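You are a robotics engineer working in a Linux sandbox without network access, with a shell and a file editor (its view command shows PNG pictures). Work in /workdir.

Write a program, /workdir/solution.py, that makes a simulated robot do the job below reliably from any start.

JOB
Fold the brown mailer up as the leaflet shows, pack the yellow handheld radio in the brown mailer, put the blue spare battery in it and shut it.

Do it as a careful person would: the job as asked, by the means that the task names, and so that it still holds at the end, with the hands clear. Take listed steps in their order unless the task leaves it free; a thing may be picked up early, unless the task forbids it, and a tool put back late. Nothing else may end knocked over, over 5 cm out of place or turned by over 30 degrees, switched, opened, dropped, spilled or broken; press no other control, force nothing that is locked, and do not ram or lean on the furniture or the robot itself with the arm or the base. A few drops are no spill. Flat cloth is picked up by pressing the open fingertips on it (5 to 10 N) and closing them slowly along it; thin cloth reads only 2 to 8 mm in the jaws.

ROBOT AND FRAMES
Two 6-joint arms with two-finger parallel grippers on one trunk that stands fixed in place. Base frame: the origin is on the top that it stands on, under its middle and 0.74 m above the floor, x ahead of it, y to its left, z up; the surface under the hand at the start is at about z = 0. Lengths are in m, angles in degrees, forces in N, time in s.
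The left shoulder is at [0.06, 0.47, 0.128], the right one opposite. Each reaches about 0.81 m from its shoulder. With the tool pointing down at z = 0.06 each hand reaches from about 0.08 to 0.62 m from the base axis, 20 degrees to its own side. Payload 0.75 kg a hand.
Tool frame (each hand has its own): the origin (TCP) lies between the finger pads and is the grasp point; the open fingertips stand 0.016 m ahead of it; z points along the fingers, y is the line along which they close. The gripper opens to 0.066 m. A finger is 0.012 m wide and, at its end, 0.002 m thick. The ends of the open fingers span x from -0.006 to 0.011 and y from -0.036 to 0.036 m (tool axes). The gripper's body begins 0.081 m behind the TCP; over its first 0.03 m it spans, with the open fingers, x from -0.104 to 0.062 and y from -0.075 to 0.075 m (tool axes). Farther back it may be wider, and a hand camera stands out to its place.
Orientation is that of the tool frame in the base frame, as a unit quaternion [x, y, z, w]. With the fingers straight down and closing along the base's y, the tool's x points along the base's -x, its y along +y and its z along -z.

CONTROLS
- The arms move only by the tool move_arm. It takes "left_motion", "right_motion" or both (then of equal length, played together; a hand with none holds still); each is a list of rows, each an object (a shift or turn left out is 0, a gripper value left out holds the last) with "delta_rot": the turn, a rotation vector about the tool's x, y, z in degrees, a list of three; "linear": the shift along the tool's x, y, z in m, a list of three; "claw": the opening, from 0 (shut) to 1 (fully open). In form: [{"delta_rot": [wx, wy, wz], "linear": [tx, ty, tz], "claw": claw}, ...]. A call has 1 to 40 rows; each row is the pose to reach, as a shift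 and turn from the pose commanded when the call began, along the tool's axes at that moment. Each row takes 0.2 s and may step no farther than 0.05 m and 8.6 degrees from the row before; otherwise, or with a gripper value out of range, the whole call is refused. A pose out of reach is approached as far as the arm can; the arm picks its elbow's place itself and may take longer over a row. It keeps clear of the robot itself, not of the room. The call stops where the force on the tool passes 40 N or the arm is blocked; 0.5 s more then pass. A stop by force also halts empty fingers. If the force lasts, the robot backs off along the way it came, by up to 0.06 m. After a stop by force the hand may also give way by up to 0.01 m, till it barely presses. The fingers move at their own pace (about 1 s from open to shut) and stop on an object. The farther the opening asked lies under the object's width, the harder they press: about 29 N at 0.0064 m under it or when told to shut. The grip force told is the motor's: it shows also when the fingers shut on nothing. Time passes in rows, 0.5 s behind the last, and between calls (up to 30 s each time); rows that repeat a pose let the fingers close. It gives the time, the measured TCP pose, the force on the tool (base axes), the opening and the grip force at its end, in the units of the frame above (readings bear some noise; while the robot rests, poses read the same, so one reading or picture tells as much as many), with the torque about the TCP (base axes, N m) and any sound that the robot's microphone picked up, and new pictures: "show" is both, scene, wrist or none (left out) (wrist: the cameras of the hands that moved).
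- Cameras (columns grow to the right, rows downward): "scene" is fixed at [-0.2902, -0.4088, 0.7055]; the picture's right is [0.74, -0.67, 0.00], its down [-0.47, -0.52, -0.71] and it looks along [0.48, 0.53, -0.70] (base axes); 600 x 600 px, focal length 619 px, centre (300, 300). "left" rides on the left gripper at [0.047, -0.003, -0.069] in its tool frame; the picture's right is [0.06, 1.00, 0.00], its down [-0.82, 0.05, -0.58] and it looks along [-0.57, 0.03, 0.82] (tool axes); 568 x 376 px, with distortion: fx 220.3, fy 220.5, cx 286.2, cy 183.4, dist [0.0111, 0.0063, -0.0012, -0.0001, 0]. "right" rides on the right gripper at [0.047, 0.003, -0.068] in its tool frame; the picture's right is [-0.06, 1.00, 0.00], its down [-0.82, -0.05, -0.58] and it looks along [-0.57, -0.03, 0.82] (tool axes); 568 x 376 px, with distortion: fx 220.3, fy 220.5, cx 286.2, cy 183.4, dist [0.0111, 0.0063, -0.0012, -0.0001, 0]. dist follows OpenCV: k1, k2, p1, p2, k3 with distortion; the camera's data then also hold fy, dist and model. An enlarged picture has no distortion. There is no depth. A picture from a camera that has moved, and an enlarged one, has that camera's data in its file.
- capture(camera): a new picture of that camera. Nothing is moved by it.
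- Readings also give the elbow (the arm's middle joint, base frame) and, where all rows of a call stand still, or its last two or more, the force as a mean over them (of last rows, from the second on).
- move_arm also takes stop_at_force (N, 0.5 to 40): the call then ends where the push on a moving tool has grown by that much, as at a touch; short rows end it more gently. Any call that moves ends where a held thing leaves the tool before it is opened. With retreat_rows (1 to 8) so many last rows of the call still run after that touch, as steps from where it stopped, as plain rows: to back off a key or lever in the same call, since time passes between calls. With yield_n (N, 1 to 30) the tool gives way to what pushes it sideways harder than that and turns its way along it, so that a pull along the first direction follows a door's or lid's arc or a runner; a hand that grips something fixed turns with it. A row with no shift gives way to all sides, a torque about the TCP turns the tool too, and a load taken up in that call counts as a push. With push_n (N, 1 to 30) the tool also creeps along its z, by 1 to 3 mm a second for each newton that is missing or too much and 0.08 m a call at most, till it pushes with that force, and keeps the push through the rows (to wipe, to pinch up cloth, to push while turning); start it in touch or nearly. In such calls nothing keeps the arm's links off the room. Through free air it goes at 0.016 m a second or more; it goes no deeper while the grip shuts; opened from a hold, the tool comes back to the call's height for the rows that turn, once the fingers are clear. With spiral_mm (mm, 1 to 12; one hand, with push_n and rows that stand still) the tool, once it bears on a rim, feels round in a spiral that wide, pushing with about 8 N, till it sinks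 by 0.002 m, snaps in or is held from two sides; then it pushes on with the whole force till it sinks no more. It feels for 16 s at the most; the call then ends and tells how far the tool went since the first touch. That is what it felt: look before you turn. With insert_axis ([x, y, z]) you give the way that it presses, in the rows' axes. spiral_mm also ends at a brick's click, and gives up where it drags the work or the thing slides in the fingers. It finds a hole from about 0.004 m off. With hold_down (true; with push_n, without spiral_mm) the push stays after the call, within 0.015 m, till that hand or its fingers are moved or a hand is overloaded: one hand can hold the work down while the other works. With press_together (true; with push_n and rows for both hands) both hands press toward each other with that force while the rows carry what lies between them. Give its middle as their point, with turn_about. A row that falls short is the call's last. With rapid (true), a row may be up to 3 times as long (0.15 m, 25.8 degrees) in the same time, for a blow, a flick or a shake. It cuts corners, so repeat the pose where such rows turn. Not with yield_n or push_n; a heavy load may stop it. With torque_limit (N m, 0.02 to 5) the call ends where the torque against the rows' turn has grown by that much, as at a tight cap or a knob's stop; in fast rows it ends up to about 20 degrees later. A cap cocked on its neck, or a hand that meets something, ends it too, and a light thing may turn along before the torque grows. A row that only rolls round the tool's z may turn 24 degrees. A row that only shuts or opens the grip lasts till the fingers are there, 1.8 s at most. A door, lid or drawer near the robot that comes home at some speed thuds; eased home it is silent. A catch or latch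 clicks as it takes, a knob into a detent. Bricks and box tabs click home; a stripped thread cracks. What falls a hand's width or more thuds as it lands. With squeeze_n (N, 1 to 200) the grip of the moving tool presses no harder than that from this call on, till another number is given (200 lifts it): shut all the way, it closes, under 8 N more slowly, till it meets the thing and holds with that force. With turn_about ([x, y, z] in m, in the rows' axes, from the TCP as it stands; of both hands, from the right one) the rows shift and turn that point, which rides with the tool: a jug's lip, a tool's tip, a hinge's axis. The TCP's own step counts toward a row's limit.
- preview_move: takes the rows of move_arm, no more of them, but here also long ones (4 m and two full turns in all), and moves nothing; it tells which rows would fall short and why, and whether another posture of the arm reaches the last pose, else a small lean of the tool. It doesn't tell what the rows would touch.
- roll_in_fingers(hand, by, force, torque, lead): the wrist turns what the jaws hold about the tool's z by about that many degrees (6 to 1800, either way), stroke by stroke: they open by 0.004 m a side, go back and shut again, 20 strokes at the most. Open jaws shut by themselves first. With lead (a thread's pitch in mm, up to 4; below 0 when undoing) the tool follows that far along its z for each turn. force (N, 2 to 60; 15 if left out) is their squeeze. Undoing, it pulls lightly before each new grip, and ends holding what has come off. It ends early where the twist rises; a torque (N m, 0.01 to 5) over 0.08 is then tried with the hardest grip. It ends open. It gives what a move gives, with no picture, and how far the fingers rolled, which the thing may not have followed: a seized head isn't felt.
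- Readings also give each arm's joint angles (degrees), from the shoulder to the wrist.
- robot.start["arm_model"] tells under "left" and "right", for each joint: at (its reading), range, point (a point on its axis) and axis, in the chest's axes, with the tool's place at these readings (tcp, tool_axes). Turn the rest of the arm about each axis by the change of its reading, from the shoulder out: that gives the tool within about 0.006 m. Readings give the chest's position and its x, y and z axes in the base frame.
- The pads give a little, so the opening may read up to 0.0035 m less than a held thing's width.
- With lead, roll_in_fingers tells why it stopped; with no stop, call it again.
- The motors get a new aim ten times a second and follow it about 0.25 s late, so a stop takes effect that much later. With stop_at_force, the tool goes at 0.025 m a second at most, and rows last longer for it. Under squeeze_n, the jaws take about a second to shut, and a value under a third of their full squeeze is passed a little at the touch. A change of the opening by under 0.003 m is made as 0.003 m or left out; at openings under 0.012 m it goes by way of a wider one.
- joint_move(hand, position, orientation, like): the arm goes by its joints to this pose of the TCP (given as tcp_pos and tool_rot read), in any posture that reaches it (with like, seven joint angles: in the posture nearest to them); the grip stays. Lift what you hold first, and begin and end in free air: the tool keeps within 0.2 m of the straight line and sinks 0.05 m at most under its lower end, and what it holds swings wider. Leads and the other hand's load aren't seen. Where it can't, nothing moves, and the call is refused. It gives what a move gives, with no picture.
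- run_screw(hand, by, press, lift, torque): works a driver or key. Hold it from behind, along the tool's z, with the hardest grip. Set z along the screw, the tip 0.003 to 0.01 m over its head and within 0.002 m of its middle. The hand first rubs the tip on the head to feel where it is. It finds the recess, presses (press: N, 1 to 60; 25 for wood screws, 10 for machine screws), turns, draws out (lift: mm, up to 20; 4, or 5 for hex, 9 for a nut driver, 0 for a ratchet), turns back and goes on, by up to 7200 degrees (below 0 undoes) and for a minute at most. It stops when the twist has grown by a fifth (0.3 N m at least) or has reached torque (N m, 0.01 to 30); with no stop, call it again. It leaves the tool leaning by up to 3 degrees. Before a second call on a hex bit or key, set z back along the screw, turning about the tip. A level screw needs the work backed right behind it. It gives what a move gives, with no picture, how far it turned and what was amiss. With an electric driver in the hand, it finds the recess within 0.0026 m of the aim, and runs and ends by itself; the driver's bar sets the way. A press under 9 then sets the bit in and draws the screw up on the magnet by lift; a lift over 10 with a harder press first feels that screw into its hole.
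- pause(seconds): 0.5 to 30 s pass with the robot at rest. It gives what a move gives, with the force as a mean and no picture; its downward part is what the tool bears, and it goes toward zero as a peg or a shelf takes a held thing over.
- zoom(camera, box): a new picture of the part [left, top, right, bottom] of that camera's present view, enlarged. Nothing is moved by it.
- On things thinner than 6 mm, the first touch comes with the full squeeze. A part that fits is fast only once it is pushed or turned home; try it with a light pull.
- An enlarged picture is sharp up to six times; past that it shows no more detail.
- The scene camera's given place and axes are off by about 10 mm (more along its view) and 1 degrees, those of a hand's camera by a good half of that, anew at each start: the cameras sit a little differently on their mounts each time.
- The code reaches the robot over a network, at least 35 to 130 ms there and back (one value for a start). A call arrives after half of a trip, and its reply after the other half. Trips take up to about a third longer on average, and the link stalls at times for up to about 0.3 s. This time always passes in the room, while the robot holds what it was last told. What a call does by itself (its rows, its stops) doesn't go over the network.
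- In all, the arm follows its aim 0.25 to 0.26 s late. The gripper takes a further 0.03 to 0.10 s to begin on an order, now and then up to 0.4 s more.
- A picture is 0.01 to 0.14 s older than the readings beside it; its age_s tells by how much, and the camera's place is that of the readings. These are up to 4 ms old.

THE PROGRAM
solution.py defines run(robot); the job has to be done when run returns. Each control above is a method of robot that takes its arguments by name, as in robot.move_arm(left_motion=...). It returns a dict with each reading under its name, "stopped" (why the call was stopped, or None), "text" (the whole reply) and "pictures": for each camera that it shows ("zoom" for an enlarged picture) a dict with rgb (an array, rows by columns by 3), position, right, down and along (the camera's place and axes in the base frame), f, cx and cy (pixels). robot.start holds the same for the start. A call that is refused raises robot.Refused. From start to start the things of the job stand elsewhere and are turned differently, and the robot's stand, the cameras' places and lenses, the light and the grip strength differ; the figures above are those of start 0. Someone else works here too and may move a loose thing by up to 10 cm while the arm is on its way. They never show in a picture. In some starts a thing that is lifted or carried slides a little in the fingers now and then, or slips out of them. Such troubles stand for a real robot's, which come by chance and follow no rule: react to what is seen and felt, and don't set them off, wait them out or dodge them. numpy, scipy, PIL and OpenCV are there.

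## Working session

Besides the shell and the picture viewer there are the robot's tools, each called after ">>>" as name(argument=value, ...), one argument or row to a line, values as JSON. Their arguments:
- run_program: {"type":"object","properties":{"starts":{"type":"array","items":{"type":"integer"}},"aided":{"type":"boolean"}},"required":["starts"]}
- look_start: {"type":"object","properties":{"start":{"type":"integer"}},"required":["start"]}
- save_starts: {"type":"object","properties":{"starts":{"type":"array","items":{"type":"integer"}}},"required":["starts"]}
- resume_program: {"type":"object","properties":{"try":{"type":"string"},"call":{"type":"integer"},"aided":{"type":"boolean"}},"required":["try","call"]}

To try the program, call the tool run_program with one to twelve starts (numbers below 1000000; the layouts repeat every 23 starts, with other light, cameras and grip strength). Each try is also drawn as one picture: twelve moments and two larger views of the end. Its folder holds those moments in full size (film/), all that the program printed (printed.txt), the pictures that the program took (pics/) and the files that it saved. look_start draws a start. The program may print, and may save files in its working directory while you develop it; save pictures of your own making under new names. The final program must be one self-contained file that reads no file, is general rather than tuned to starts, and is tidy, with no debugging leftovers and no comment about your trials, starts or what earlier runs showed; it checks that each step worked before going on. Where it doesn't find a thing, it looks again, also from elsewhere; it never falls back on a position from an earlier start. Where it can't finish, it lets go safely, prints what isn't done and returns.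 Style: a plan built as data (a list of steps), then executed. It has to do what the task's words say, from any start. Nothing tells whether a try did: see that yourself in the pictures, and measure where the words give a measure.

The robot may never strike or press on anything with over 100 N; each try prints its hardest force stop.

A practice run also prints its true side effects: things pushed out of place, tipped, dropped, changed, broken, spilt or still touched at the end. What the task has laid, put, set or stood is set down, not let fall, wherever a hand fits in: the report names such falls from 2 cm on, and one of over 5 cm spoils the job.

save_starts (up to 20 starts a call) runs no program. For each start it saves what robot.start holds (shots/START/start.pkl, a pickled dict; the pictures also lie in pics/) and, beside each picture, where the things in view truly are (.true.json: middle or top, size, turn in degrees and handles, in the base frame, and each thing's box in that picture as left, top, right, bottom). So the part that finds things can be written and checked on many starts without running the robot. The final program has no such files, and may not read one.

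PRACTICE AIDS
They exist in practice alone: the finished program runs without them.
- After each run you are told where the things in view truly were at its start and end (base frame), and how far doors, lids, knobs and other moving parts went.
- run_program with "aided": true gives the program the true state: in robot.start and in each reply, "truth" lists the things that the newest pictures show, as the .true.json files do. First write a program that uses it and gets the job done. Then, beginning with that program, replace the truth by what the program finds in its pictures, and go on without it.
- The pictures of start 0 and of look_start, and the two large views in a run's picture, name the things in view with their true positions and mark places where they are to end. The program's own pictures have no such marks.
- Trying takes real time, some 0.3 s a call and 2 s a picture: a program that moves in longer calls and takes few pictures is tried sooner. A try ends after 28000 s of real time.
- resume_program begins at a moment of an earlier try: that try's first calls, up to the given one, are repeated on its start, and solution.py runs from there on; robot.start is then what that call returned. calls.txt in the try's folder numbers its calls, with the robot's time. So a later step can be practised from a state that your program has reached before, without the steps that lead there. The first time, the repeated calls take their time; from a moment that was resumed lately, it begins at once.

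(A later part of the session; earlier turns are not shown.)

>>> run_program(
  starts=[5,6,13,15,2,8],
  aided=true,
)

```text
start 5: the program ran to its end; ended at 643 s after 389 calls; force stops 0; side effects: none; picture: runs/064_start5/film.png
truly, at the start (base frame, m): brown mailer middle [0.139, 0.123, 0.002], turned -98.0 degrees; yellow handheld radio middle [0.174, -0.246, 0.021], turned -89.0 degrees; brown mailer inside top [0.143, 0.122, 0.003], turned -98.0 degrees; blue spare battery middle [0.074, -0.238, 0.019], turned -96.0 degrees; brown mailer lid middle [0.309, 0.099, 0.002], turned to -0.0 degrees (shut 90.0, open 0.0); brown mailer tuck flap middle [0.389, 0.088, 0.002], turned to -0.0 degrees (shut 90.0, open 0.0); brown mailer right lid wing middle [0.294, -0.004, 0.002], turned to 0.0 degrees (shut 90.0, open 0.0); brown mailer left lid wing middle [0.323, 0.201, 0.002], turned to 0.0 degrees (shut 90.0, open 0.0); brown mailer back wall middle [0.225, 0.111, 0.002], turned to -0.0 degrees (shut 90.0, open 0.0); brown mailer right back ear middle [0.208, 0.001, 0.002], turned to 0.0 degrees (shut 90.0, open 0.0); brown mailer left back ear middle [0.238, 0.221, 0.002], turned to 0.0 degrees (shut 90.0, open 0.0); mailer leaflet middle [0.581, 0.078, 0.133], turned -95.0 degrees; brown mailer right outer wall middle [0.122, 0.0, 0.002], turned to -0.0 degrees (shut 90.0, open 0.0); brown mailer left outer wall middle [0.156, 0.245, 0.002], turned to -0.0 degrees (shut 90.0, open 0.0); black job board middle [0.119, -0.24, 0.012], turned -92.0 degrees; brown mailer right wall top middle [0.117, -0.035, 0.002], turned to 0.0 degrees (shut 90.0, open 0.0)
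truly, at the end (base frame, m): brown mailer middle [0.195, -0.005, 0.002], turned -21.0 degrees; duster middle [0.352, 0.551, 0.018], its own corners [[0.282, 0.526, 0.001], [0.23, 0.578, 0.007], [0.5, 0.556, 0.001], [0.378, 0.436, 0.001]], 28% lying open; black job board middle [0.119, -0.24, 0.012], turned -92.0 degrees; brown mailer right wall top middle [0.277, -0.036, 0.067], turned to 87.9 degrees (shut 90.0, open 0.0); brown mailer back wall middle [0.214, 0.045, 0.034], turned to 91.0 degrees (shut 90.0, open 0.0); brown mailer front wall middle [0.176, -0.055, 0.034], turned to 89.3 degrees (shut 90.0, open 0.0); brown mailer tuck flap middle [0.177, -0.053, 0.033], turned to 88.1 degrees (shut 90.0, open 0.0); brown mailer right outer wall middle [0.28, -0.037, 0.034], turned to 89.6 degrees (shut 90.0, open 0.0); brown mailer right inner wall middle [0.273, -0.034, 0.035], turned to 91.4 degrees (shut 90.0, open 0.0); brown mailer lid middle [0.195, -0.004, 0.064], turned to 91.5 degrees (shut 90.0, open 0.0); brown mailer left wall top middle [0.113, 0.027, 0.067], turned to 89.1 degrees (shut 90.0, open 0.0); brown mailer left lid wing middle [0.122, 0.025, 0.04], turned to 91.9 degrees (shut 90.0, open 0.0); brown mailer left inner wall middle [0.116, 0.025, 0.035], turned to 90.3 degrees (shut 90.0, open 0.0); brown mailer left outer wall middle [0.11, 0.028, 0.034], turned to 89.6 degrees (shut 90.0, open 0.0); mailer leaflet middle [0.581, 0.078, 0.133], turned -95.0 degrees
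truly, parts that move: brown mailer lid turns from 90 (shut) to 0 (open) degrees: -0 at the start, -96.7 to 91.5 on the way, 91.5 at the end; brown mailer tuck flap turns from 90 (shut) to 0 (open) degrees: -0 at the start, -0 to 121 on the way, 88.1 at the end; brown mailer right lid wing turns from 90 (shut) to 0 (open) degrees: 0 at the start, 0 to 164.6 on the way, 94.1 at the end; brown mailer left lid wing turns from 90 (shut) to 0 (open) degrees: 0 at the start, 0 to 161 on the way, 91.9 at the end; brown mailer back wall turns from 90 (shut) to 0 (open) degrees: -0 at the start, -0 to 139.4 on the way, 91 at the end; brown mailer right back ear turns from 90 (shut) to 0 (open) degrees: 0 at the start, -6.7 to 147 on the way, 89.5 at the end; brown mailer left back ear turns from 90 (shut) to 0 (open) degrees: 0 at the start, -6.7 to 148.3 on the way, 89.5 at the end; brown mailer right outer wall turns from 90 (shut) to 0 (open) degrees: -0 at the start, -0 to 90.8 on the way, 89.6 at the end
LEFT 0

start 6: the program ran to its end; ended at 653 s after 390 calls; force stops 0; side effects: none; picture: runs/064_start6/film.png
truly, at the start (base frame, m): brown mailer middle [0.15, 0.155, 0.002], turned -85.0 degrees; yellow handheld radio middle [0.178, -0.256, 0.021], turned -85.0 degrees; brown mailer inside top [0.154, 0.156, 0.003], turned -85.0 degrees; blue spare battery middle [0.077, -0.257, 0.019], turned -92.0 degrees; brown mailer lid middle [0.321, 0.172, 0.002], turned to -0.0 degrees (shut 90.0, open 0.0); brown mailer right lid wing middle [0.331, 0.069, 0.002], turned to 0.0 degrees (shut 90.0, open 0.0); brown mailer tuck flap middle [0.402, 0.179, 0.002], turned to -0.0 degrees (shut 90.0, open 0.0); brown mailer back wall middle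 [0.237, 0.164, 0.002], turned to -0.0 degrees (shut 90.0, open 0.0); brown mailer right back ear middle [0.246, 0.053, 0.002], turned to 0.0 degrees (shut 90.0, open 0.0); brown mailer left lid wing middle [0.311, 0.275, 0.002], turned to 0.0 degrees (shut 90.0, open 0.0); mailer leaflet middle [0.564, 0.064, 0.133], turned -88.0 degrees; brown mailer left back ear middle [0.224, 0.274, 0.002], turned to 0.0 degrees (shut 90.0, open 0.0); brown mailer right outer wall middle [0.162, 0.032, 0.002], turned to -0.0 degrees (shut 90.0, open 0.0); brown mailer right wall top middle [0.165, -0.003, 0.002], turned to 0.0 degrees (shut 90.0, open 0.0); brown mailer right inner wall middle [0.169, -0.038, 0.002], turned to 0.0 degrees (shut 90.0, open 0.0); brown mailer left outer wall middle [0.139, 0.278, 0.002], turned to -0.0 degrees (shut 90.0, open 0.0)
truly, at the end (base frame, m): brown mailer middle [0.198, 0.0, 0.002], turned -22.0 degrees; duster middle [0.352, 0.551, 0.018], its own corners [[0.282, 0.526, 0.001], [0.23, 0.578, 0.007], [0.5, 0.556, 0.001], [0.378, 0.436, 0.001]], 28% lying open; black job board middle [0.122, -0.255, 0.012], turned -88.0 degrees; brown mailer right wall top middle [0.279, -0.033, 0.067], turned to 87.5 degrees (shut 90.0, open 0.0); brown mailer back wall middle [0.218, 0.05, 0.034], turned to 91.0 degrees (shut 90.0, open 0.0); brown mailer front wall middle [0.178, -0.05, 0.034], turned to 89.3 degrees (shut 90.0, open 0.0); brown mailer right outer wall middle [0.283, -0.034, 0.034], turned to 89.6 degrees (shut 90.0, open 0.0); brown mailer right inner wall middle [0.276, -0.031, 0.035], turned to 91.9 degrees (shut 90.0, open 0.0); brown mailer left wall top middle [0.117, 0.033, 0.067], turned to 89.3 degrees (shut 90.0, open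 0.0); brown mailer lid middle [0.198, 0.001, 0.064], turned to 91.5 degrees (shut 90.0, open 0.0); brown mailer left lid wing middle [0.126, 0.031, 0.04], turned to 93.6 degrees (shut 90.0, open 0.0); brown mailer left outer wall middle [0.114, 0.034, 0.034], turned to 89.6 degrees (shut 90.0, open 0.0); mailer leaflet middle [0.564, 0.064, 0.133], turned -88.0 degrees
truly, parts that move: brown mailer lid turns from 90 (shut) to 0 (open) degrees: -0 at the start, -96.7 to 91.5 on the way, 91.5 at the end; brown mailer right lid wing turns from 90 (shut) to 0 (open) degrees: 0 at the start, 0 to 162.8 on the way, 93 at the end; brown mailer tuck flap turns from 90 (shut) to 0 (open) degrees: -0 at the start, -0 to 112 on the way, 88.1 at the end; brown mailer back wall turns from 90 (shut) to 0 (open) degrees: -0 at the start, -0 to 139.2 on the way, 91 at the end; brown mailer right back ear turns from 90 (shut) to 0 (open) degrees: 0 at the start, -6.7 to 146.8 on the way, 89.5 at the end; brown mailer left lid wing turns from 90 (shut) to 0 (open) degrees: 0 at the start, 0 to 164.1 on the way, 93.6 at the end; brown mailer left back ear turns from 90 (shut) to 0 (open) degrees: 0 at the start, -6.7 to 148 on the way, 89.5 at the end; brown mailer right outer wall turns from 90 (shut) to 0 (open) degrees: -0 at the start, -0 to 90.4 on the way, 89.6 at the end
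LEFT 0

start 13: the program ran to its end; ended at 696 s after 417 calls; force stops 0; side effects: none; picture: runs/064_start13/film.png
truly, at the start (base frame, m): brown mailer middle [0.084, 0.152, 0.002], turned -89.0 degrees; yellow handheld radio middle [0.137, -0.25, 0.021], turned -84.0 degrees; brown mailer inside top [0.088, 0.152, 0.003], turned -89.0 degrees; blue spare battery middle [0.037, -0.251, 0.019], turned -91.0 degrees; brown mailer tuck flap middle [0.337, 0.155, 0.002], turned to -0.0 degrees (shut 90.0, open 0.0); mailer leaflet middle [0.567, 0.15, 0.133], turned -96.0 degrees; brown mailer lid middle [0.255, 0.154, 0.002], turned to -0.0 degrees (shut 90.0, open 0.0); brown mailer left lid wing middle [0.254, 0.258, 0.002], turned to 0.0 degrees (shut 90.0, open 0.0); brown mailer right lid wing middle [0.257, 0.051, 0.002], turned to 0.0 degrees (shut 90.0, open 0.0); brown mailer back wall middle [0.171, 0.153, 0.002], turned to -0.0 degrees (shut 90.0, open 0.0); brown mailer left back ear middle [0.168, 0.264, 0.002], turned to 0.0 degrees (shut 90.0, open 0.0); brown mailer right back ear middle [0.17, 0.042, 0.002], turned to 0.0 degrees (shut 90.0, open 0.0); brown mailer right inner wall middle [0.086, -0.042, 0.002], turned to 0.0 degrees (shut 90.0, open 0.0); black job board middle [0.082, -0.249, 0.012], turned -87.0 degrees; brown mailer left outer wall middle [0.083, 0.276, 0.002], turned to -0.0 degrees (shut 90.0, open 0.0); brown mailer right wall top middle [0.086, -0.007, 0.002], turned to 0.0 degrees (shut 90.0, open 0.0)
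truly, at the end (base frame, m): brown mailer middle [0.2, -0.003, 0.002], turned -20.0 degrees; duster middle [0.352, 0.551, 0.018], its own corners [[0.282, 0.526, 0.001], [0.23, 0.578, 0.007], [0.5, 0.556, 0.001], [0.378, 0.436, 0.001]], 28% lying open; black job board middle [0.082, -0.249, 0.012], turned -87.0 degrees; brown mailer right front ear middle [0.272, -0.062, 0.033], turned to 89.5 degrees (shut 90.0, open 0.0); brown mailer right wall top middle [0.282, -0.033, 0.067], turned to 88.9 degrees (shut 90.0, open 0.0); brown mailer back wall middle [0.218, 0.047, 0.034], turned to 91.0 degrees (shut 90.0, open 0.0); brown mailer front wall middle [0.181, -0.054, 0.034], turned to 89.3 degrees (shut 90.0, open 0.0); mailer leaflet middle [0.567, 0.15, 0.133], turned -96.0 degrees; brown mailer right outer wall middle [0.285, -0.035, 0.034], turned to 89.6 degrees (shut 90.0, open 0.0); brown mailer right inner wall middle [0.279, -0.032, 0.035], turned to 90.5 degrees (shut 90.0, open 0.0); brown mailer left wall top middle [0.118, 0.027, 0.067], turned to 90.2 degrees (shut 90.0, open 0.0); brown mailer lid middle [0.2, -0.003, 0.064], turned to 91.5 degrees (shut 90.0, open 0.0); brown mailer left lid wing middle [0.127, 0.025, 0.04], turned to 93.3 degrees (shut 90.0, open 0.0); brown mailer left outer wall middle [0.114, 0.028, 0.034], turned to 89.6 degrees (shut 90.0, open 0.0)
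truly, parts that move: brown mailer tuck flap turns from 90 (shut) to 0 (open) degrees: -0 at the start, -0 to 117.8 on the way, 88.1 at the end; brown mailer lid turns from 90 (shut) to 0 (open) degrees: -0 at the start, -94.7 to 91.5 on the way, 91.5 at the end; brown mailer left lid wing turns from 90 (shut) to 0 (open) degrees: 0 at the start, 0 to 163.3 on the way, 93.3 at the end; brown mailer right lid wing turns from 90 (shut) to 0 (open) degrees: 0 at the start, 0 to 162.8 on the way, 93 at the end; brown mailer back wall turns from 90 (shut) to 0 (open) degrees: -0 at the start, -0.1 to 137.6 on the way, 91 at the end; brown mailer left back ear turns from 90 (shut) to 0 (open) degrees: 0 at the start, -4.2 to 148.5 on the way, 89.5 at the end; brown mailer right back ear turns from 90 (shut) to 0 (open) degrees: 0 at the start, -4.2 to 147.4 on the way, 89.5 at the end; brown mailer right inner wall turns from 90 (shut) to 0 (open) degrees: 0 at the start, -0.3 to 110.8 on the way, 90.5 at the end
Trouble with the step 'put the spare battery in': the battery slipped out of the right hand.
LEFT 0

start 15: the program ran to its end; ended at 571 s after 347 calls; force stops 1, the hardest at 40 N; side effects: none; picture: runs/064_start15/film.png
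truly, at the start (base frame, m): brown mailer middle [0.162, 0.095, 0.002], turned -56.0 degrees; yellow handheld radio middle [0.173, -0.256, 0.021], turned -78.0 degrees; brown mailer inside top [0.165, 0.097, 0.003], turned -56.0 degrees; blue spare battery middle [0.073, -0.27, 0.019], turned -85.0 degrees; brown mailer right lid wing middle [0.362, 0.105, 0.002], turned to 0.0 degrees (shut 90.0, open 0.0); brown mailer right back ear middle [0.295, 0.05, 0.002], turned to 0.0 degrees (shut 90.0, open 0.0); brown mailer right outer wall middle [0.231, -0.008, 0.002], turned to -0.0 degrees (shut 90.0, open 0.0); brown mailer right wall top middle [0.251, -0.037, 0.002], turned to 0.0 degrees (shut 90.0, open 0.0); mailer leaflet middle [0.549, 0.144, 0.133], turned -73.0 degrees; brown mailer lid middle [0.304, 0.191, 0.002], turned to -0.0 degrees (shut 90.0, open 0.0); brown mailer right inner wall middle [0.271, -0.067, 0.002], turned to 0.0 degrees (shut 90.0, open 0.0); brown mailer back wall middle [0.234, 0.143, 0.002], turned to -0.0 degrees (shut 90.0, open 0.0); brown mailer tuck flap middle [0.371, 0.236, 0.002], turned to -0.0 degrees (shut 90.0, open 0.0); brown mailer right front ear middle [0.153, -0.045, 0.002], turned to -0.0 degrees (shut 90.0, open 0.0); brown mailer left lid wing middle [0.246, 0.276, 0.002], turned to 0.0 degrees (shut 90.0, open 0.0); brown mailer left back ear middle [0.17, 0.235, 0.002], turned to 0.0 degrees (shut 90.0, open 0.0)
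truly, at the end (base frame, m): brown mailer middle [0.208, 0.158, 0.002], turned -109.0 degrees; yellow handheld radio middle [0.173, -0.256, 0.021], turned -78.0 degrees; brown mailer inside top [0.212, 0.156, 0.003], turned -109.0 degrees; blue spare battery middle [0.073, -0.27, 0.019], turned -85.0 degrees; brown mailer left inner wall middle [0.271, 0.342, 0.002], turned to -0.0 degrees (shut 90.0, open 0.0); brown mailer left wall top middle [0.26, 0.309, 0.002], turned to -0.0 degrees (shut 90.0, open 0.0); brown mailer left front ear middle [0.205, 0.253, 0.035], turned to 85.9 degrees (shut 90.0, open 0.0); brown mailer left lid wing middle [0.36, 0.215, 0.077], turned to 0.1 degrees (shut 90.0, open 0.0); brown mailer left back ear middle [0.276, 0.229, 0.038], turned to 86.0 degrees (shut 90.0, open 0.0); brown mailer left outer wall middle [0.248, 0.275, 0.002], turned to 0.1 degrees (shut 90.0, open 0.0); black job board middle [0.118, -0.262, 0.012], turned -81.0 degrees; brown mailer front wall middle [0.153, 0.177, 0.033], turned to 82.6 degrees (shut 90.0, open 0.0); brown mailer lid middle [0.326, 0.117, 0.077], turned to -57.6 degrees (shut 90.0, open 0.0); brown mailer back wall middle [0.269, 0.137, 0.033], turned to 72.2 degrees (shut 90.0, open 0.0); brown mailer tuck flap middle [0.4, 0.092, 0.097], turned to 0.6 degrees (shut 90.0, open 0.0); brown mailer right front ear middle [0.148, 0.089, 0.035], turned to 97.4 degrees (shut 90.0, open 0.0)
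truly, parts that move: brown mailer right lid wing turns from 90 (shut) to 0 (open) degrees: 0 at the start, -5.7 to 0.8 on the way, -1.5 at the end; brown mailer right back ear turns from 90 (shut) to 0 (open) degrees: 0 at the start, -4.7 to 144.7 on the way, 84.1 at the end; brown mailer right outer wall turns from 90 (shut) to 0 (open) degrees: -0 at the start, -0.2 to 90.8 on the way, 20.3 at the end; brown mailer right wall top turns from 90 (shut) to 0 (open) degrees: 0 at the start, 0 to 152.3 on the way, 90.8 at the end; brown mailer lid turns from 90 (shut) to 0 (open) degrees: -0 at the start, -96.4 to 82.8 on the way, -57.6 at the end; brown mailer right inner wall turns from 90 (shut) to 0 (open) degrees: 0 at the start, -0.1 to 45.1 on the way, 23.9 at the end; brown mailer back wall turns from 90 (shut) to 0 (open) degrees: -0 at the start, -0.1 to 137.9 on the way, 72.2 at the end; brown mailer tuck flap turns from 90 (shut) to 0 (open) degrees: -0 at the start, -0 to 9.3 on the way, 0.6 at the end
Trouble with the step 'roll the right side over': a move was stopped: stopped in row 6 (right hand): the force on the tool passed its limit at 40 N (the readings are from after the stop); the commanded pose is now the measured one.
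Trouble with the step 'roll the right side over': it is not seen to have worked.
Trouble with the step 'roll the right side over': it is not seen to have worked.
Trouble with the step 'roll the right side over': it is not seen to have worked.
LEFT 13

start 2: the program ran to its end; ended at 620 s after 390 calls; force stops 0; side effects: none; picture: runs/064_start2/film.png
truly, at the start (base frame, m): brown mailer middle [0.159, 0.119, 0.002], turned -57.0 degrees; yellow handheld radio middle [0.16, -0.244, 0.021], turned -79.0 degrees; brown mailer inside top [0.162, 0.121, 0.003], turned -57.0 degrees; blue spare battery middle [0.06, -0.254, 0.019], turned -86.0 degrees; brown mailer right back ear middle [0.291, 0.071, 0.002], turned to 0.0 degrees (shut 90.0, open 0.0); brown mailer right lid wing middle [0.359, 0.125, 0.002], turned to 0.0 degrees (shut 90.0, open 0.0); brown mailer right outer wall middle [0.226, 0.015, 0.002], turned to -0.0 degrees (shut 90.0, open 0.0); brown mailer back wall middle [0.231, 0.166, 0.002], turned to -0.0 degrees (shut 90.0, open 0.0); brown mailer right wall top middle [0.245, -0.015, 0.002], turned to 0.0 degrees (shut 90.0, open 0.0); brown mailer lid middle [0.303, 0.212, 0.002], turned to -0.0 degrees (shut 90.0, open 0.0); brown mailer right inner wall middle [0.265, -0.045, 0.002], turned to 0.0 degrees (shut 90.0, open 0.0); mailer leaflet middle [0.562, 0.004, 0.133], turned -104.0 degrees; brown mailer tuck flap middle [0.371, 0.256, 0.002], turned to -0.0 degrees (shut 90.0, open 0.0); brown mailer right front ear middle [0.148, -0.021, 0.002], turned to -0.0 degrees (shut 90.0, open 0.0); brown mailer left lid wing middle [0.246, 0.299, 0.002], turned to 0.0 degrees (shut 90.0, open 0.0); brown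 mailer left back ear middle [0.17, 0.258, 0.002], turned to 0.0 degrees (shut 90.0, open 0.0)
truly, at the end (base frame, m): brown mailer middle [0.189, 0.009, 0.002], turned -20.0 degrees; duster middle [0.352, 0.551, 0.018], its own corners [[0.282, 0.526, 0.001], [0.23, 0.578, 0.007], [0.5, 0.557, 0.001], [0.378, 0.436, 0.001]], 28% lying open; black job board middle [0.104, -0.248, 0.012], turned -82.0 degrees; brown mailer right front ear middle [0.26, -0.051, 0.033], turned to 89.5 degrees (shut 90.0, open 0.0); brown mailer right wall top middle [0.271, -0.022, 0.067], turned to 85.6 degrees (shut 90.0, open 0.0); brown mailer back wall middle [0.208, 0.059, 0.034], turned to 91.0 degrees (shut 90.0, open 0.0); brown mailer front wall middle [0.17, -0.042, 0.034], turned to 89.3 degrees (shut 90.0, open 0.0); brown mailer right outer wall middle [0.274, -0.023, 0.034], turned to 89.6 degrees (shut 90.0, open 0.0); brown mailer right inner wall middle [0.267, -0.021, 0.035], turned to 93.7 degrees (shut 90.0, open 0.0); brown mailer left wall top middle [0.107, 0.039, 0.067], turned to 87.5 degrees (shut 90.0, open 0.0); brown mailer lid middle [0.189, 0.009, 0.064], turned to 91.5 degrees (shut 90.0, open 0.0); brown mailer left lid wing middle [0.116, 0.038, 0.04], turned to 91.6 degrees (shut 90.0, open 0.0); brown mailer left inner wall middle [0.11, 0.038, 0.035], turned to 91.9 degrees (shut 90.0, open 0.0); brown mailer left outer wall middle [0.104, 0.04, 0.034], turned to 89.6 degrees (shut 90.0, open 0.0)
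truly, parts that move: brown mailer right back ear turns from 90 (shut) to 0 (open) degrees: 0 at the start, -6.7 to 147 on the way, 89.5 at the end; brown mailer right lid wing turns from 90 (shut) to 0 (open) degrees: 0 at the start, 0 to 160.4 on the way, 91.5 at the end; brown mailer right outer wall turns from 90 (shut) to 0 (open) degrees: -0 at the start, -0 to 90.4 on the way, 89.6 at the end; brown mailer back wall turns from 90 (shut) to 0 (open) degrees: -0 at the start, -0 to 139.3 on the way, 91 at the end; brown mailer right wall top turns from 90 (shut) to 0 (open) degrees: 0 at the start, 0 to 91.8 on the way, 85.6 at the end; brown mailer lid turns from 90 (shut) to 0 (open) degrees: -0 at the start, -96.6 to 91.5 on the way, 91.5 at the end; brown mailer right inner wall turns from 90 (shut) to 0 (open) degrees: 0 at the start, 0 to 110.7 on the way, 93.7 at the end; brown mailer tuck flap turns from 90 (shut) to 0 (open) degrees: -0 at the start, -0.1 to 116.8 on the way, 88.1 at the end
LEFT 0

start 8: the program ran to its end; ended at 632 s after 380 calls; force stops 0; side effects: none; picture: runs/064_start8/film.png
truly, at the start (base frame, m): brown mailer middle [0.142, 0.056, 0.002], turned -75.0 degrees; yellow handheld radio middle [0.213, -0.263, 0.021], turned -81.0 degrees; brown mailer inside top [0.146, 0.058, 0.003], turned -75.0 degrees; blue spare battery middle [0.112, -0.27, 0.019], turned -88.0 degrees; duster middle [0.352, 0.551, 0.018], its own corners [[0.282, 0.526, 0.001], [0.23, 0.578, 0.007], [0.5, 0.556, 0.001], [0.378, 0.436, 0.001]], 28% lying open; black job board middle [0.157, -0.265, 0.012], turned -84.0 degrees; brown mailer left lid wing middle [0.28, 0.202, 0.002], turned to 0.0 degrees (shut 90.0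, open 0.0); brown mailer right inner wall middle [0.193, -0.131, 0.002], turned to 0.0 degrees (shut 90.0, open 0.0); brown mailer tuck flap middle [0.385, 0.123, 0.002], turned to -0.0 degrees (shut 90.0, open 0.0); brown mailer left back ear middle [0.194, 0.186, 0.002], turned to 0.0 degrees (shut 90.0, open 0.0); brown mailer right wall top middle [0.184, -0.097, 0.002], turned to 0.0 degrees (shut 90.0, open 0.0)
truly, at the end (base frame, m): brown mailer middle [0.205, 0.156, 0.002], turned -110.0 degrees; yellow handheld radio middle [0.213, -0.263, 0.021], turned -81.0 degrees; brown mailer inside top [0.209, 0.155, 0.003], turned -110.0 degrees; blue spare battery middle [0.112, -0.27, 0.019], turned -88.0 degrees; brown mailer left inner wall middle [0.271, 0.339, 0.002], turned to -0.1 degrees (shut 90.0, open 0.0); brown mailer left wall top middle [0.259, 0.306, 0.002], turned to -0.0 degrees (shut 90.0, open 0.0); brown mailer left lid wing middle [0.354, 0.213, 0.083], turned to 0.1 degrees (shut 90.0, open 0.0); brown mailer left front ear middle [0.205, 0.251, 0.034], turned to 86.2 degrees (shut 90.0, open 0.0); brown mailer left back ear middle [0.273, 0.226, 0.038], turned to 86.0 degrees (shut 90.0, open 0.0); brown mailer left outer wall middle [0.247, 0.272, 0.002], turned to 0.1 degrees (shut 90.0, open 0.0); black job board middle [0.157, -0.265, 0.012], turned -84.0 degrees; duster middle [0.352, 0.551, 0.018], its own corners [[0.282, 0.526, 0.001], [0.23, 0.578, 0.007], [0.5, 0.556, 0.001], [0.378, 0.436, 0.001]], 28% lying open; brown mailer front wall middle [0.152, 0.175, 0.034], turned to 86.0 degrees (shut 90.0, open 0.0); brown mailer lid middle [0.319, 0.115, 0.083], turned to -52.3 degrees (shut 90.0, open 0.0); brown mailer back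 wall middle [0.265, 0.135, 0.033], turned to 73.9 degrees (shut 90.0, open 0.0); brown mailer tuck flap middle [0.39, 0.09, 0.113], turned to 0.7 degrees (shut 90.0, open 0.0)
truly, parts that move: brown mailer left lid wing turns from 90 (shut) to 0 (open) degrees: 0 at the start, -0.1 to 0.2 on the way, 0.1 at the end; brown mailer right inner wall turns from 90 (shut) to 0 (open) degrees: 0 at the start, -0.3 to 122.5 on the way, 60.7 at the end; brown mailer tuck flap turns from 90 (shut) to 0 (open) degrees: -0 at the start, -0 to 9.4 on the way, 0.7 at the end; brown mailer left back ear turns from 90 (shut) to 0 (open) degrees: 0 at the start, -8.3 to 147.8 on the way, 86 at the end; brown mailer right wall top turns from 90 (shut) to 0 (open) degrees: 0 at the start, -0.1 to 68.7 on the way, 17.1 at the end; brown mailer left inner wall turns from 90 (shut) to 0 (open) degrees: 0 at the start, -0.1 to 0 on the way, -0.1 at the end; brown mailer left wall top turns from 90 (shut) to 0 (open) degrees: 0 at the start, -0.1 to 0 on the way, -0 at the end; brown mailer left outer wall turns from 90 (shut) to 0 (open) degrees: -0 at the start, -0 to 1.2 on the way, 0.1 at the end
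Trouble with the step 'raise the front wall': the left hand did not get the front; its fingers stand 7 mm apart.
Trouble with the step 'roll the right side over': it is not seen to have worked.
Trouble with the step 'roll the right side over': it is not seen to have worked.
Trouble with the step 'roll the right side over': it is not seen to have worked.
Trouble with the step 'roll the right side over': it is not seen to have worked.
LEFT 13
```

```bash
cd /workdir && for s in 5 6 13 15 2 8; do echo "--- $s"; grep 'raise_front l' runs/064_start$s/log.txt | cut -c1-150; done; for s in 15 8; do echo "--- $s"; awk '/^== 9 /,/^## Trouble with the step .roll/' runs/064_start$s/log.txt | grep -v 'take<\|bear_down\|retire' | cut -c1-200; done
```

```text
--- 5
44 scoop_front<raise_front l[-133,23,35]e[1,-2,1]F[1,-3,-2]w66 r[39,-4,5]e[4,1,0]F[2,1,16]w0 > 
45 scoop_front<raise_front l[-63,24,25]e[-2,-1,0]F[-5,4,0]w21 > front=71
51 raise_front l[-15,28,31]e[-9,3,-3]F[-10,4,22]w40 > mai[148,151,2,-26,0] front=141 Lfe=-6 Rfe=-6
53 raise_front l[-70,26,125]e[1,1,0]F[1,1,-3]w41 > front=85 Lfe=-9 Rfe=-9
--- 6
44 scoop_front<raise_front l[-132,25,34]e[1,0,1]F[1,-3,0]w66 r[42,-4,4]e[4,1,0]F[2,-2,16]w0 > 
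45 scoop_front<raise_front l[-61,24,25]e[-1,-1,0]F[-5,3,1]w20 > front=72
51 raise_front l[-16,29,31]e[-10,4,-4]F[-10,2,17]w40 > mai[161,158,2,-25,0] front=140 Lfe=-5 Rfe=-5
53 raise_front l[-72,26,125]e[-1,1,0]F[0,1,-3]w38 > front=84
--- 13
46 scoop_front<raise_front l[-133,24,33]e[1,-1,0]F[1,-4,0]w66 r[39,-3,5]e[3,2,0]F[2,3,16]w0 > 
47 scoop_front<raise_front l[-60,24,24]e[0,-1,0]F[-6,4,-1]w20 > front=71
53 raise_front l[-16,29,29]e[-10,4,-5]F[-12,6,25]w40 > mai[154,159,2,-27,0] front=142 Lfe=-6 Rfe=-6
55 raise_front l[-69,24,125]e[2,-1,0]F[-1,0,-3]w41 > front=86 Lfe=-11 Rfe=-11
--- 15
45 scoop_front<raise_front l[-133,25,33]e[1,0,0]F[2,-2,0]w66 r[40,-3,4]e[5,2,0]F[2,-2,15]w0 > front=6
46 scoop_front<raise_front l[-62,25,22]e[-2,0,-3]F[-5,3,0]w21 > mai[157,137,2,-23,0] front=59
52 raise_front l[-15,30,28]e[-9,5,-7]F[-9,4,21]w40 > mai[153,147,2,-22,0] front=141 Lfe=-5 Rfe=-6
54 raise_front l[-72,25,124]e[-1,0,-1]F[0,0,-2]w41 > front=85 Lfe=-7
--- 2
44 scoop_front<raise_front l[-133,25,35]e[1,0,2]F[0,-1,2]w66 r[39,-4,4]e[3,1,0]F[1,-4,17]w0 > 
45 scoop_front<raise_front l[-62,24,25]e[-2,-1,0]F[-4,2,1]w21 > mai[150,146,2,-19,0] front=65
51 raise_front l[-15,29,28]e[-9,4,-6]F[-8,2,15]w40 > mai[150,153,2,-20,0] front=140 Lfe=-4 Rfe=-4
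53 raise_front l[-71,25,126]e[-1,0,1]F[0,0,-3]w38 > front=83
--- 8
46 scoop_front<raise_front l[-132,24,31]e[1,-1,-2]F[1,-3,-1]w66 r[41,-3,5]e[5,2,0]F[1,0,14]w0 > back=0 mai[146,135,2,-19,0] front=8 Rfe=-1
47 scoop_front<raise_front l[-73,24,21]e[-13,-1,-3]F[-16,7,8]w22 > mai[165,131,2,-24,0] front=40 Rfe=-4
67 scoop_front<raise_front l[-64,24,25]e[-3,-1,1]F[-7,3,3]w21 > front=73
73 raise_front l[-18,29,30]e[-12,4,-4]F[-13,6,24]w40 > mai[167,137,2,-25,0] front=142 Lfe=-7 Rfe=-7
75 raise_front l[-72,25,127]e[-1,0,2]F[1,1,-2]w41 > front=86 Lfe=-11 Rfe=-11
--- 15
== 9 lift the right side call 174 t 296 > back=70 bat[73,-270,19,-85,0] mai[217,125,2,-15,0] front=86 Lbe=86 Lfe=86 lid=-51 Rbe=84 Rfe=97 Rwing=1 tuck=1 rad[173,-256,21,-78,0]
175 slide<bring r[-57,-49,31]e[-1,0,-1]F[-1,-9,13]w2 > mai[218,135,2,-12,0]
180 LOOK lift_side [220. 138. -10.]->[221. 138. -11.] front=84 back=69 lid=-51 221:357/258:369/335:490 > 
184 approach<crack~ r[0,-236,13]e[0,0,0]F[-1,1,2]w66 > 
185 crack<lift_side r[0,-227,2]e[0,-2,1]F[0,-21,5]w66 l[-1,42,3]e[-1,0,0]F[0,6,20]w0 > 
186 crack<lift_side r[0,-202,51]e[0,0,-3]F[0,-8,0]w66 > Rinner=25 Router=5 Rtop=20
187 lift_side r[1,-219,6]e[1,1,1]F[1,-6,0]w66 > Rinner=8 Router=0 Rtop=6
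188 lift_side r[0,-103,117]e[0,-2,-5]F[0,-8,0]w66 > Rinner=18 Router=71 Rtop=15
189 lift_side r[-1,-212,124]e[-1,-1,-1]F[0,6,0]w66 > Rinner=8 Router=30 Rtop=6
190 release<lift_side l[-1,53,86]e[-1,1,-2]F[0,1,-2]w0 > 
193 LOOK run<_run_code [221. 136. -11.]->[220. 138. -11.] front=86 back=69 lid=-50 Router=31 Rtop=12 105:175/81:195/329:482 OUTLINE+885 > 
== 10 roll the right side over call 193 t 324 > 
200 stand_back<roll_side l[28,87,30]e[0,0,-1]F[2,-1,2]w2 > back=81
201 start_roll<roll_side r[-1,-223,50]e[-1,-1,-1]F[0,0,2]w0 > 
202 roll<start_roll r[0,-84,82]e[0,-2,-3]F[1,-7,0]w0 > mai[210,144,2,-18,0] Lbe=96 Rbe=94 Rinner=11 Router=91 Rtop=10
203 stand_back<start_roll l[24,88,24]e[0,1,-1]F[2,-1,9]w2 > back=92 Rbe=90
204 roll<start_roll r[-2,-77,79]e[-2,0,-2]F[0,-1,5]w27 > mai[210,146,2,-19,0] Rinner=18 Rtop=30
206 LOOK start_roll<roll_side [221. 138. -11.]->[216. 150. -17.] front=77 back=87 lid=-46 32:100/161:380 > 
207 roll<start_roll r[11,-73,71]e[11,-2,2]F[3,-11,15]w27 > Rinner=25 Rtop=68
208 roll<start_roll r[11,-71,71]e[11,-1,10]F[3,-12,19]w27 > Rinner=23
   !! 209 ['stopped in row 6 (right hand): the force on the tool passed its limit at 40 N (the readings are from after the stop); the commanded pose is now the me']
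209 roll<roll_side r[3,-51,63]e[3,11,51]F[0,7,2]w40 > mai[210,156,2,-21,0] Lbe=100 Rinner=38 Rtop=66
## Trouble with the step 'roll the right side over': a move was stopped: stopped in row 6 (right hand): the force on the tool passed its limit at 40 N (the readings are from after the stop); the comma
--- 8
== 9 lift the right side call 193 t 330 > back=71 bat[112,-270,19,-88,0] mai[219,130,2,-15,0] front=86 Lbe=86 Lfe=87 lid=-52 Rbe=85 Rfe=97 tuck=1 rad[213,-263,21,-81,0]
194 slide<bring r[-58,-47,34]e[0,1,2]F[-1,-3,14]w2 > mai[219,139,2,-11,0]
199 LOOK lift_side [220. 138. -10.]->[221. 137. -12.] front=84 back=69 lid=-51 257:369/261:387/324:530 > 
203 approach<crack~ r[0,-235,13]e[0,0,1]F[0,1,3]w66 > 
204 crack<lift_side r[0,-227,1]e[0,-2,1]F[0,-22,7]w66 l[-1,43,4]e[-1,1,0]F[-1,4,19]w0 > 
205 crack<lift_side r[0,-202,52]e[0,0,-2]F[0,-8,1]w66 > Rinner=31 Rtop=21
206 lift_side r[1,-218,5]e[1,3,1]F[1,-4,0]w66 > Rinner=11 Rtop=5
207 lift_side r[1,-102,117]e[1,-1,-5]F[0,-7,-1]w66 > Rinner=23 Router=68 Rtop=16
208 lift_side r[0,-211,124]e[0,0,0]F[0,5,0]w66 > Rinner=11 Router=29 Rtop=6
209 release<lift_side l[0,51,87]e[0,-1,-2]F[0,-1,-3]w0 > 
212 LOOK run<_run_code [220. 135. -12.]->[221. 137. -12.] front=84 back=70 lid=-52 Router=30 Rtop=14 151:214/177:247/315:532 OUTLINE+620 > 
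== 10 roll the right side over call 212 t 358 > 
219 stand_back<roll_side l[28,87,30]e[-1,0,0]F[3,-2,0]w2 > back=80 mai[219,138,2,-11,0]
220 start_roll<roll_side r[0,-224,51]e[0,-2,0]F[0,-2,1]w0 > 
221 roll<start_roll r[-1,-83,83]e[-1,-1,-2]F[1,-9,0]w0 > mai[215,144,2,-14,0] Lbe=92 Rbe=93 Rinner=16 Router=91 Rtop=14
222 stand_back<start_roll l[24,89,24]e[0,2,-1]F[3,0,6]w2 > back=92
223 roll<start_roll r[-3,-77,80]e[-3,0,-1]F[0,1,5]w27 > mai[214,147,2,-15,0] Lbe=94 Rinner=23 Rtop=30
225 LOOK start_roll<roll_side [221. 137. -12.]->[217. 145. -16.] front=84 back=91 lid=-50 62:118/339:503 > 
226 roll<start_roll r[8,-75,71]e[8,-4,2]F[3,-12,14]w27 > Rinner=28 Rtop=68
227 roll<start_roll r[5,-74,52]e[5,-4,-9]F[1,2,4]w28 > Rbe=90 Rfe=95 Rinner=83
228 roll<roll_side r[1,-62,10]e[1,0,-2]F[-1,-8,0]w32 > Rfe=91 Rinner=91 Router=89
229 roll_side r[-1,-89,13]e[-1,-1,-5]F[0,11,-4]w8 > Rinner=114 Rtop=65
230 roll_side r[-1,-90,13]e[-1,-3,7]F[0,-8,23]w8 > Rinner=116
231 roll_side r[-1,-90,5]e[-1,-2,-1]F[-1,3,8]w19 > Rinner=112 Rtop=62
232 roll_side r[-1,-90,5]e[-1,-2,-1]F[-1,0,17]w9 > mai[212,146,2,-15,0] Rinner=116 Rtop=64
233 roll_side r[-1,-92,5]e[-1,-4,-1]F[0,2,10]w19 > Rinner=114
234 roll_side r[-1,-89,10]e[-1,-2,4]F[-1,-2,31]w8 > Rinner=112 Rtop=68
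235 roll_side r[-1,-90,5]e[-1,-2,-1]F[0,-1,7]w19 > Rtop=65
236 roll_side r[1,-87,95]e[1,1,0]F[0,1,-3]w33 > mai[213,144,2,-14,0] Lbe=92 Rbe=88 Rfe=89 Rinner=71 Router=52 Rtop=38
241 LOOK rolled [217. 145. -16.]->[215. 141. -15.] front=84 back=74 lid=-52 Router=52 Rtop=56 Rinner=92 270:394/249:383/275:526 > 
## Trouble with the step 'roll the right side over': it is not seen to have worked.
```

```bash
cd /workdir && for s in 5 6 13 2; do echo "--- $s"; awk '/^== 10 /,/^== 11/' runs/064_start$s/log.txt | grep  'roll<\|roll_side r\|stand_back<start\|click\|LOOK start' | cut -c1-170;  awk '/^== 13 /,/^== 14/' runs/064_start$s/log.txt | grep  'roll<\|roll_side l\|click' | cut -c1-170; done
```

```text
--- 5
200 start_roll<roll_side r[0,-221,51]e[0,1,0]F[0,0,2]w0 > 
201 roll<start_roll r[-2,-82,79]e[-2,-1,-5]F[0,-8,0]w0 > mai[205,150,2,-21,0] Lbe=99 Rbe=93 Rinner=9 Router=91 Rtop=10
202 stand_back<start_roll l[25,90,23]e[1,3,-2]F[2,0,6]w2 > back=92 Rbe=91
203 roll<start_roll r[-4,-76,78]e[-4,1,-3]F[0,2,6]w28 > mai[204,153,2,-22,0] Lbe=101 Rbe=94 Rinner=14 Rtop=29
205 LOOK start_roll<roll_side [219. 137. -11.]->[208. 155. -22.] front=90 back=93 lid=-52 55:115/192:434 OUTLINE+5688 > 
206 roll<start_roll r[3,-71,71]e[3,-1,2]F[2,-11,15]w28 > mai[197,166,2,-30,0] Lbe=109 Rbe=90 Rinner=25 Rtop=69
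207 roll<start_roll r[2,-71,54]e[2,-1,-7]F[0,1,6]w26 > mai[196,164,2,-30,0] Rfe=90 Rinner=50 Router=89 Rtop=98
208 roll<roll_side r[-1,-60,12]e[-1,1,0]F[1,-6,0]w32 > Rinner=64
209 roll_side r[5,-87,14]e[5,0,-4]F[0,8,-2]w9 > mai[197,160,2,-27,0] Lbe=106 Rinner=110 Rtop=70
   !! 210 ['heard: click, click']
210 roll_side r[3,-89,4]e[3,-1,-2]F[1,0,19]w10 > front=88 Rinner=100 Rtop=80
211 roll_side r[2,-89,5]e[2,-1,-1]F[0,2,9]w18 > 
212 roll_side r[1,-86,93]e[1,2,-2]F[0,-1,-2]w33 > 
247 start_roll<roll_side l[0,222,51]e[0,0,0]F[1,0,2]w0 > Louter=32
248 roll<start_roll l[1,84,82]e[1,3,-2]F[-1,8,2]w0 > Lbe=90 Lfe=90 Linner=10 Louter=90 Ltop=17
249 roll<start_roll l[1,75,81]e[1,-2,0]F[0,1,7]w28 > mai[226,10,2,13,0] Linner=14 Ltop=36
251 LOOK start_roll<roll_side [227.  14.  13.]->[229.  11.  13.] lid=-50 44:160/200:440 > 
252 roll<start_roll l[1,75,64]e[1,4,-5]F[1,4,7]w28 > Linner=16 Louter=88 Ltop=99
253 roll<start_roll l[1,74,55]e[1,4,-6]F[0,0,5]w28 > Linner=42
254 roll<roll_side l[2,63,11]e[2,1,-1]F[1,3,1]w32 > Linner=63
255 roll_side l[2,89,15]e[2,2,-3]F[1,-6,-2]w8 > mai[225,12,3,14,1] Linner=108 Louter=90 Ltop=72
   !! 256 ['heard: click, click']
256 roll_side l[1,89,4]e[1,2,-2]F[0,0,15]w9 > Linner=99 Ltop=81
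257 roll_side l[1,91,4]e[1,3,-2]F[-1,4,7]w19 > 
258 roll_side l[2,87,96]e[2,0,1]F[0,1,-3]w33 > 
--- 6
201 start_roll<roll_side r[0,-224,50]e[0,-2,-1]F[0,1,3]w0 > 
202 roll<start_roll r[0,-84,80]e[0,-2,-4]F[0,-6,0]w0 > mai[219,143,2,-15,0] Lbe=94 Rbe=90 Router=90 Rtop=9
203 stand_back<start_roll l[25,89,24]e[1,2,-1]F[2,-1,8]w2 > back=91
204 roll<start_roll r[-2,-77,79]e[-2,0,-2]F[1,2,6]w27 > mai[219,145,2,-16,0] Rinner=17 Rtop=25
206 LOOK start_roll<roll_side [219. 136. -11.]->[212. 145. -16.] front=80 back=89 lid=-48 42:92/179:373 > 
207 roll<start_roll r[10,-73,65]e[10,-2,-4]F[3,-3,8]w28 > Rfe=95 Rinner=21 Rtop=94
208 roll<start_roll r[7,-74,51]e[7,-4,-10]F[1,1,4]w28 > Rfe=90 Rinner=58 Rtop=97
209 roll<roll_side r[2,-62,11]e[2,0,-1]F[0,-5,1]w32 > front=86 Rinner=64
210 roll_side r[1,-88,13]e[1,-1,-5]F[0,11,-4]w8 > mai[217,143,2,-16,0] Rinner=111 Rtop=69
   !! 211 ['heard: click, click']
211 roll_side r[1,-89,4]e[1,-2,-2]F[-2,-4,16]w9 > front=88 Rinner=100 Rtop=80
212 roll_side r[1,-90,4]e[1,-2,-2]F[0,-1,6]w19 > 
213 roll_side r[0,-87,93]e[0,0,-2]F[0,0,-2]w33 > 
249 start_roll<roll_side l[0,224,49]e[0,2,-2]F[0,-2,2]w0 > Louter=30
250 roll<start_roll l[0,82,83]e[0,0,-1]F[0,7,2]w0 > Lbe=90 Lfe=90 Linner=13 Louter=90 Ltop=23
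251 roll<start_roll l[0,73,80]e[0,-4,-1]F[0,-1,7]w28 > Linner=18 Ltop=43
253 LOOK start_roll<roll_side [226.  12.  12.]->[227.  10.  12.] lid=-51 55:173/150:295 > 
254 roll<start_roll l[0,73,64]e[0,3,-5]F[1,3,8]w28 > Linner=22 Louter=86 Ltop=91
255 roll<start_roll l[0,76,52]e[0,6,-9]F[1,0,3]w28 > Linner=51 Louter=89 Ltop=98
256 roll<roll_side l[2,63,10]e[2,2,-1]F[0,3,1]w32 > Linner=63
257 roll_side l[1,89,15]e[1,1,-3]F[1,-8,-3]w8 > Linner=111 Ltop=69
   !! 258 ['heard: click, click']
258 roll_side l[1,88,4]e[1,1,-2]F[0,0,16]w9 > Linner=98 Ltop=82
259 roll_side l[1,90,4]e[1,3,-2]F[-1,3,9]w18 > 
260 roll_side l[1,86,92]e[1,-1,-3]F[-1,-1,-2]w32 > mai[233,10,2,13,0]
--- 13
203 start_roll<roll_side r[1,-223,49]e[1,-1,-2]F[0,-1,2]w0 > 
204 roll<start_roll r[2,-83,82]e[2,-1,-2]F[-1,-9,2]w0 > mai[221,140,2,-12,0] Lbe=92 Rbe=96 Rfe=106 Rinner=16 Router=91 Rtop=19
205 stand_back<start_roll l[24,89,23]e[1,2,-2]F[4,-1,5]w2 > back=91 mai[221,142,2,-12,0] Rfe=98
206 roll<start_roll r[1,-74,82]e[1,3,1]F[1,3,5]w28 > Rbe=90 Rinner=22 Rtop=34
208 LOOK start_roll<roll_side [220. 137. -10.]->[217. 142. -13.] front=82 back=91 lid=-49 71:144/145:375 > 
209 roll<start_roll r[8,-73,66]e[8,-3,-3]F[2,-4,8]w28 > Rfe=101 Router=89 Rtop=85
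210 roll<start_roll r[7,-72,55]e[7,-2,-6]F[2,1,6]w28 > Rfe=93 Rinner=38 Rtop=98
211 roll<roll_side r[4,-63,11]e[4,-1,-1]F[0,-7,2]w32 > Rinner=62
212 roll_side r[2,-89,14]e[2,-1,-4]F[1,11,-3]w8 > mai[219,144,2,-13,1] Rfe=90 Rinner=111 Rtop=69
   !! 213 ['heard: click, click']
213 roll_side r[2,-90,4]e[2,-2,-2]F[0,3,18]w9 > front=88 Rinner=99 Rtop=81
214 roll_side r[3,-93,4]e[3,-5,-2]F[1,-8,6]w19 > 
215 roll_side r[3,-87,94]e[3,0,-1]F[-2,1,-3]w33 > 
250 start_roll<roll_side l[0,223,52]e[0,1,1]F[0,-1,2]w0 > Louter=31
251 roll<start_roll l[1,84,82]e[1,2,-2]F[0,7,3]w0 > Lbe=90 Lfe=90 Linner=10 Louter=90 Ltop=19
252 roll<start_roll l[0,76,81]e[0,0,-1]F[0,3,8]w28 > mai[232,11,2,14,0] Linner=15 Ltop=33
254 LOOK start_roll<roll_side [227.  14.  13.]->[228.  10.  13.] lid=-48 46:179/218:398 > 
255 roll<start_roll l[1,75,65]e[1,4,-4]F[0,4,9]w28 > Ltop=99
256 roll<start_roll l[1,74,58]e[1,4,-3]F[2,1,6]w28 > Linner=38
257 roll<roll_side l[1,61,12]e[1,-1,0]F[0,2,3]w32 > Linner=60
258 roll_side l[1,88,16]e[1,1,-2]F[1,-6,-2]w8 > Linner=110 Ltop=70
   !! 259 ['heard: click, click']
259 roll_side l[1,88,5]e[1,1,-1]F[0,0,16]w9 > Linner=99 Ltop=81
260 roll_side l[1,90,5]e[1,3,-1]F[0,-1,7]w20 > 
261 roll_side l[2,88,94]e[2,0,-1]F[1,0,-2]w33 > 
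--- 2
200 start_roll<roll_side r[4,-224,52]e[4,-2,1]F[0,-1,1]w0 > 
201 roll<start_roll r[3,-83,82]e[3,-1,-2]F[0,-7,-1]w0 > mai[207,148,2,-13,0] Lbe=92 Rbe=90 Rinner=12 Router=90 Rtop=10
202 stand_back<start_roll l[23,89,23]e[-1,2,-2]F[2,0,5]w2 > back=91
203 roll<start_roll r[1,-76,82]e[1,1,1]F[0,3,5]w27 > mai[207,150,2,-14,0] Lbe=94 Rinner=21 Rtop=23
205 LOOK start_roll<roll_side [219. 137. -12.]->[214. 144. -15.] front=81 back=91 lid=-51 75:179/161:464 > 
206 roll<start_roll r[11,-73,70]e[11,-3,1]F[2,-8,13]w28 > Rinner=29 Rtop=69
207 roll<start_roll r[9,-74,55]e[9,-4,-6]F[1,0,5]w28 > Rfe=89 Rinner=59 Router=88 Rtop=86
208 roll<roll_side r[3,-63,13]e[3,-1,1]F[0,-8,1]w32 > Rinner=70 Rtop=92
209 roll_side r[2,-88,16]e[2,-1,-2]F[0,10,-3]w8 > mai[205,149,2,-14,1] Rinner=111 Router=90 Rtop=69
   !! 210 ['heard: click, click']
210 roll_side r[2,-89,4]e[2,-2,-2]F[0,2,18]w9 > front=88 Rinner=100 Rtop=80
211 roll_side r[2,-90,4]e[2,-3,-2]F[0,-4,5]w19 > 
212 roll_side r[2,-89,95]e[2,-1,0]F[-1,0,-2]w33 > 
248 start_roll<roll_side l[-1,223,52]e[-1,1,1]F[0,0,2]w0 > Louter=29
249 roll<start_roll l[-1,82,84]e[-1,0,0]F[-1,6,2]w0 > Lbe=90 Lfe=90 Linner=9 Louter=90 Ltop=22
250 roll<start_roll l[-1,74,82]e[-1,-3,0]F[0,-3,6]w28 > Linner=13 Ltop=40
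252 LOOK start_roll<roll_side [230.  13.  12.]->[230.  11.  12.] lid=-47 49:153/174:350 > 
253 roll<start_roll l[-1,74,65]e[-1,4,-4]F[-1,5,6]w28 > Louter=86 Ltop=93
254 roll<start_roll l[0,73,56]e[0,3,-5]F[1,-1,4]w28 > Linner=42 Louter=88
255 roll<roll_side l[1,62,13]e[1,1,1]F[0,3,2]w30 > Linner=62 Ltop=98
256 roll_side l[0,88,18]e[0,0,0]F[1,-7,-4]w8 > Linner=111 Louter=90 Ltop=69
   !! 257 ['heard: click, click']
257 roll_side l[0,89,3]e[0,1,-3]F[1,-2,11]w9 > Linner=99 Ltop=82
258 roll_side l[0,90,3]e[0,2,-3]F[1,0,3]w19 > 
259 roll_side l[1,87,96]e[1,-1,1]F[0,0,-2]w33 > 
```

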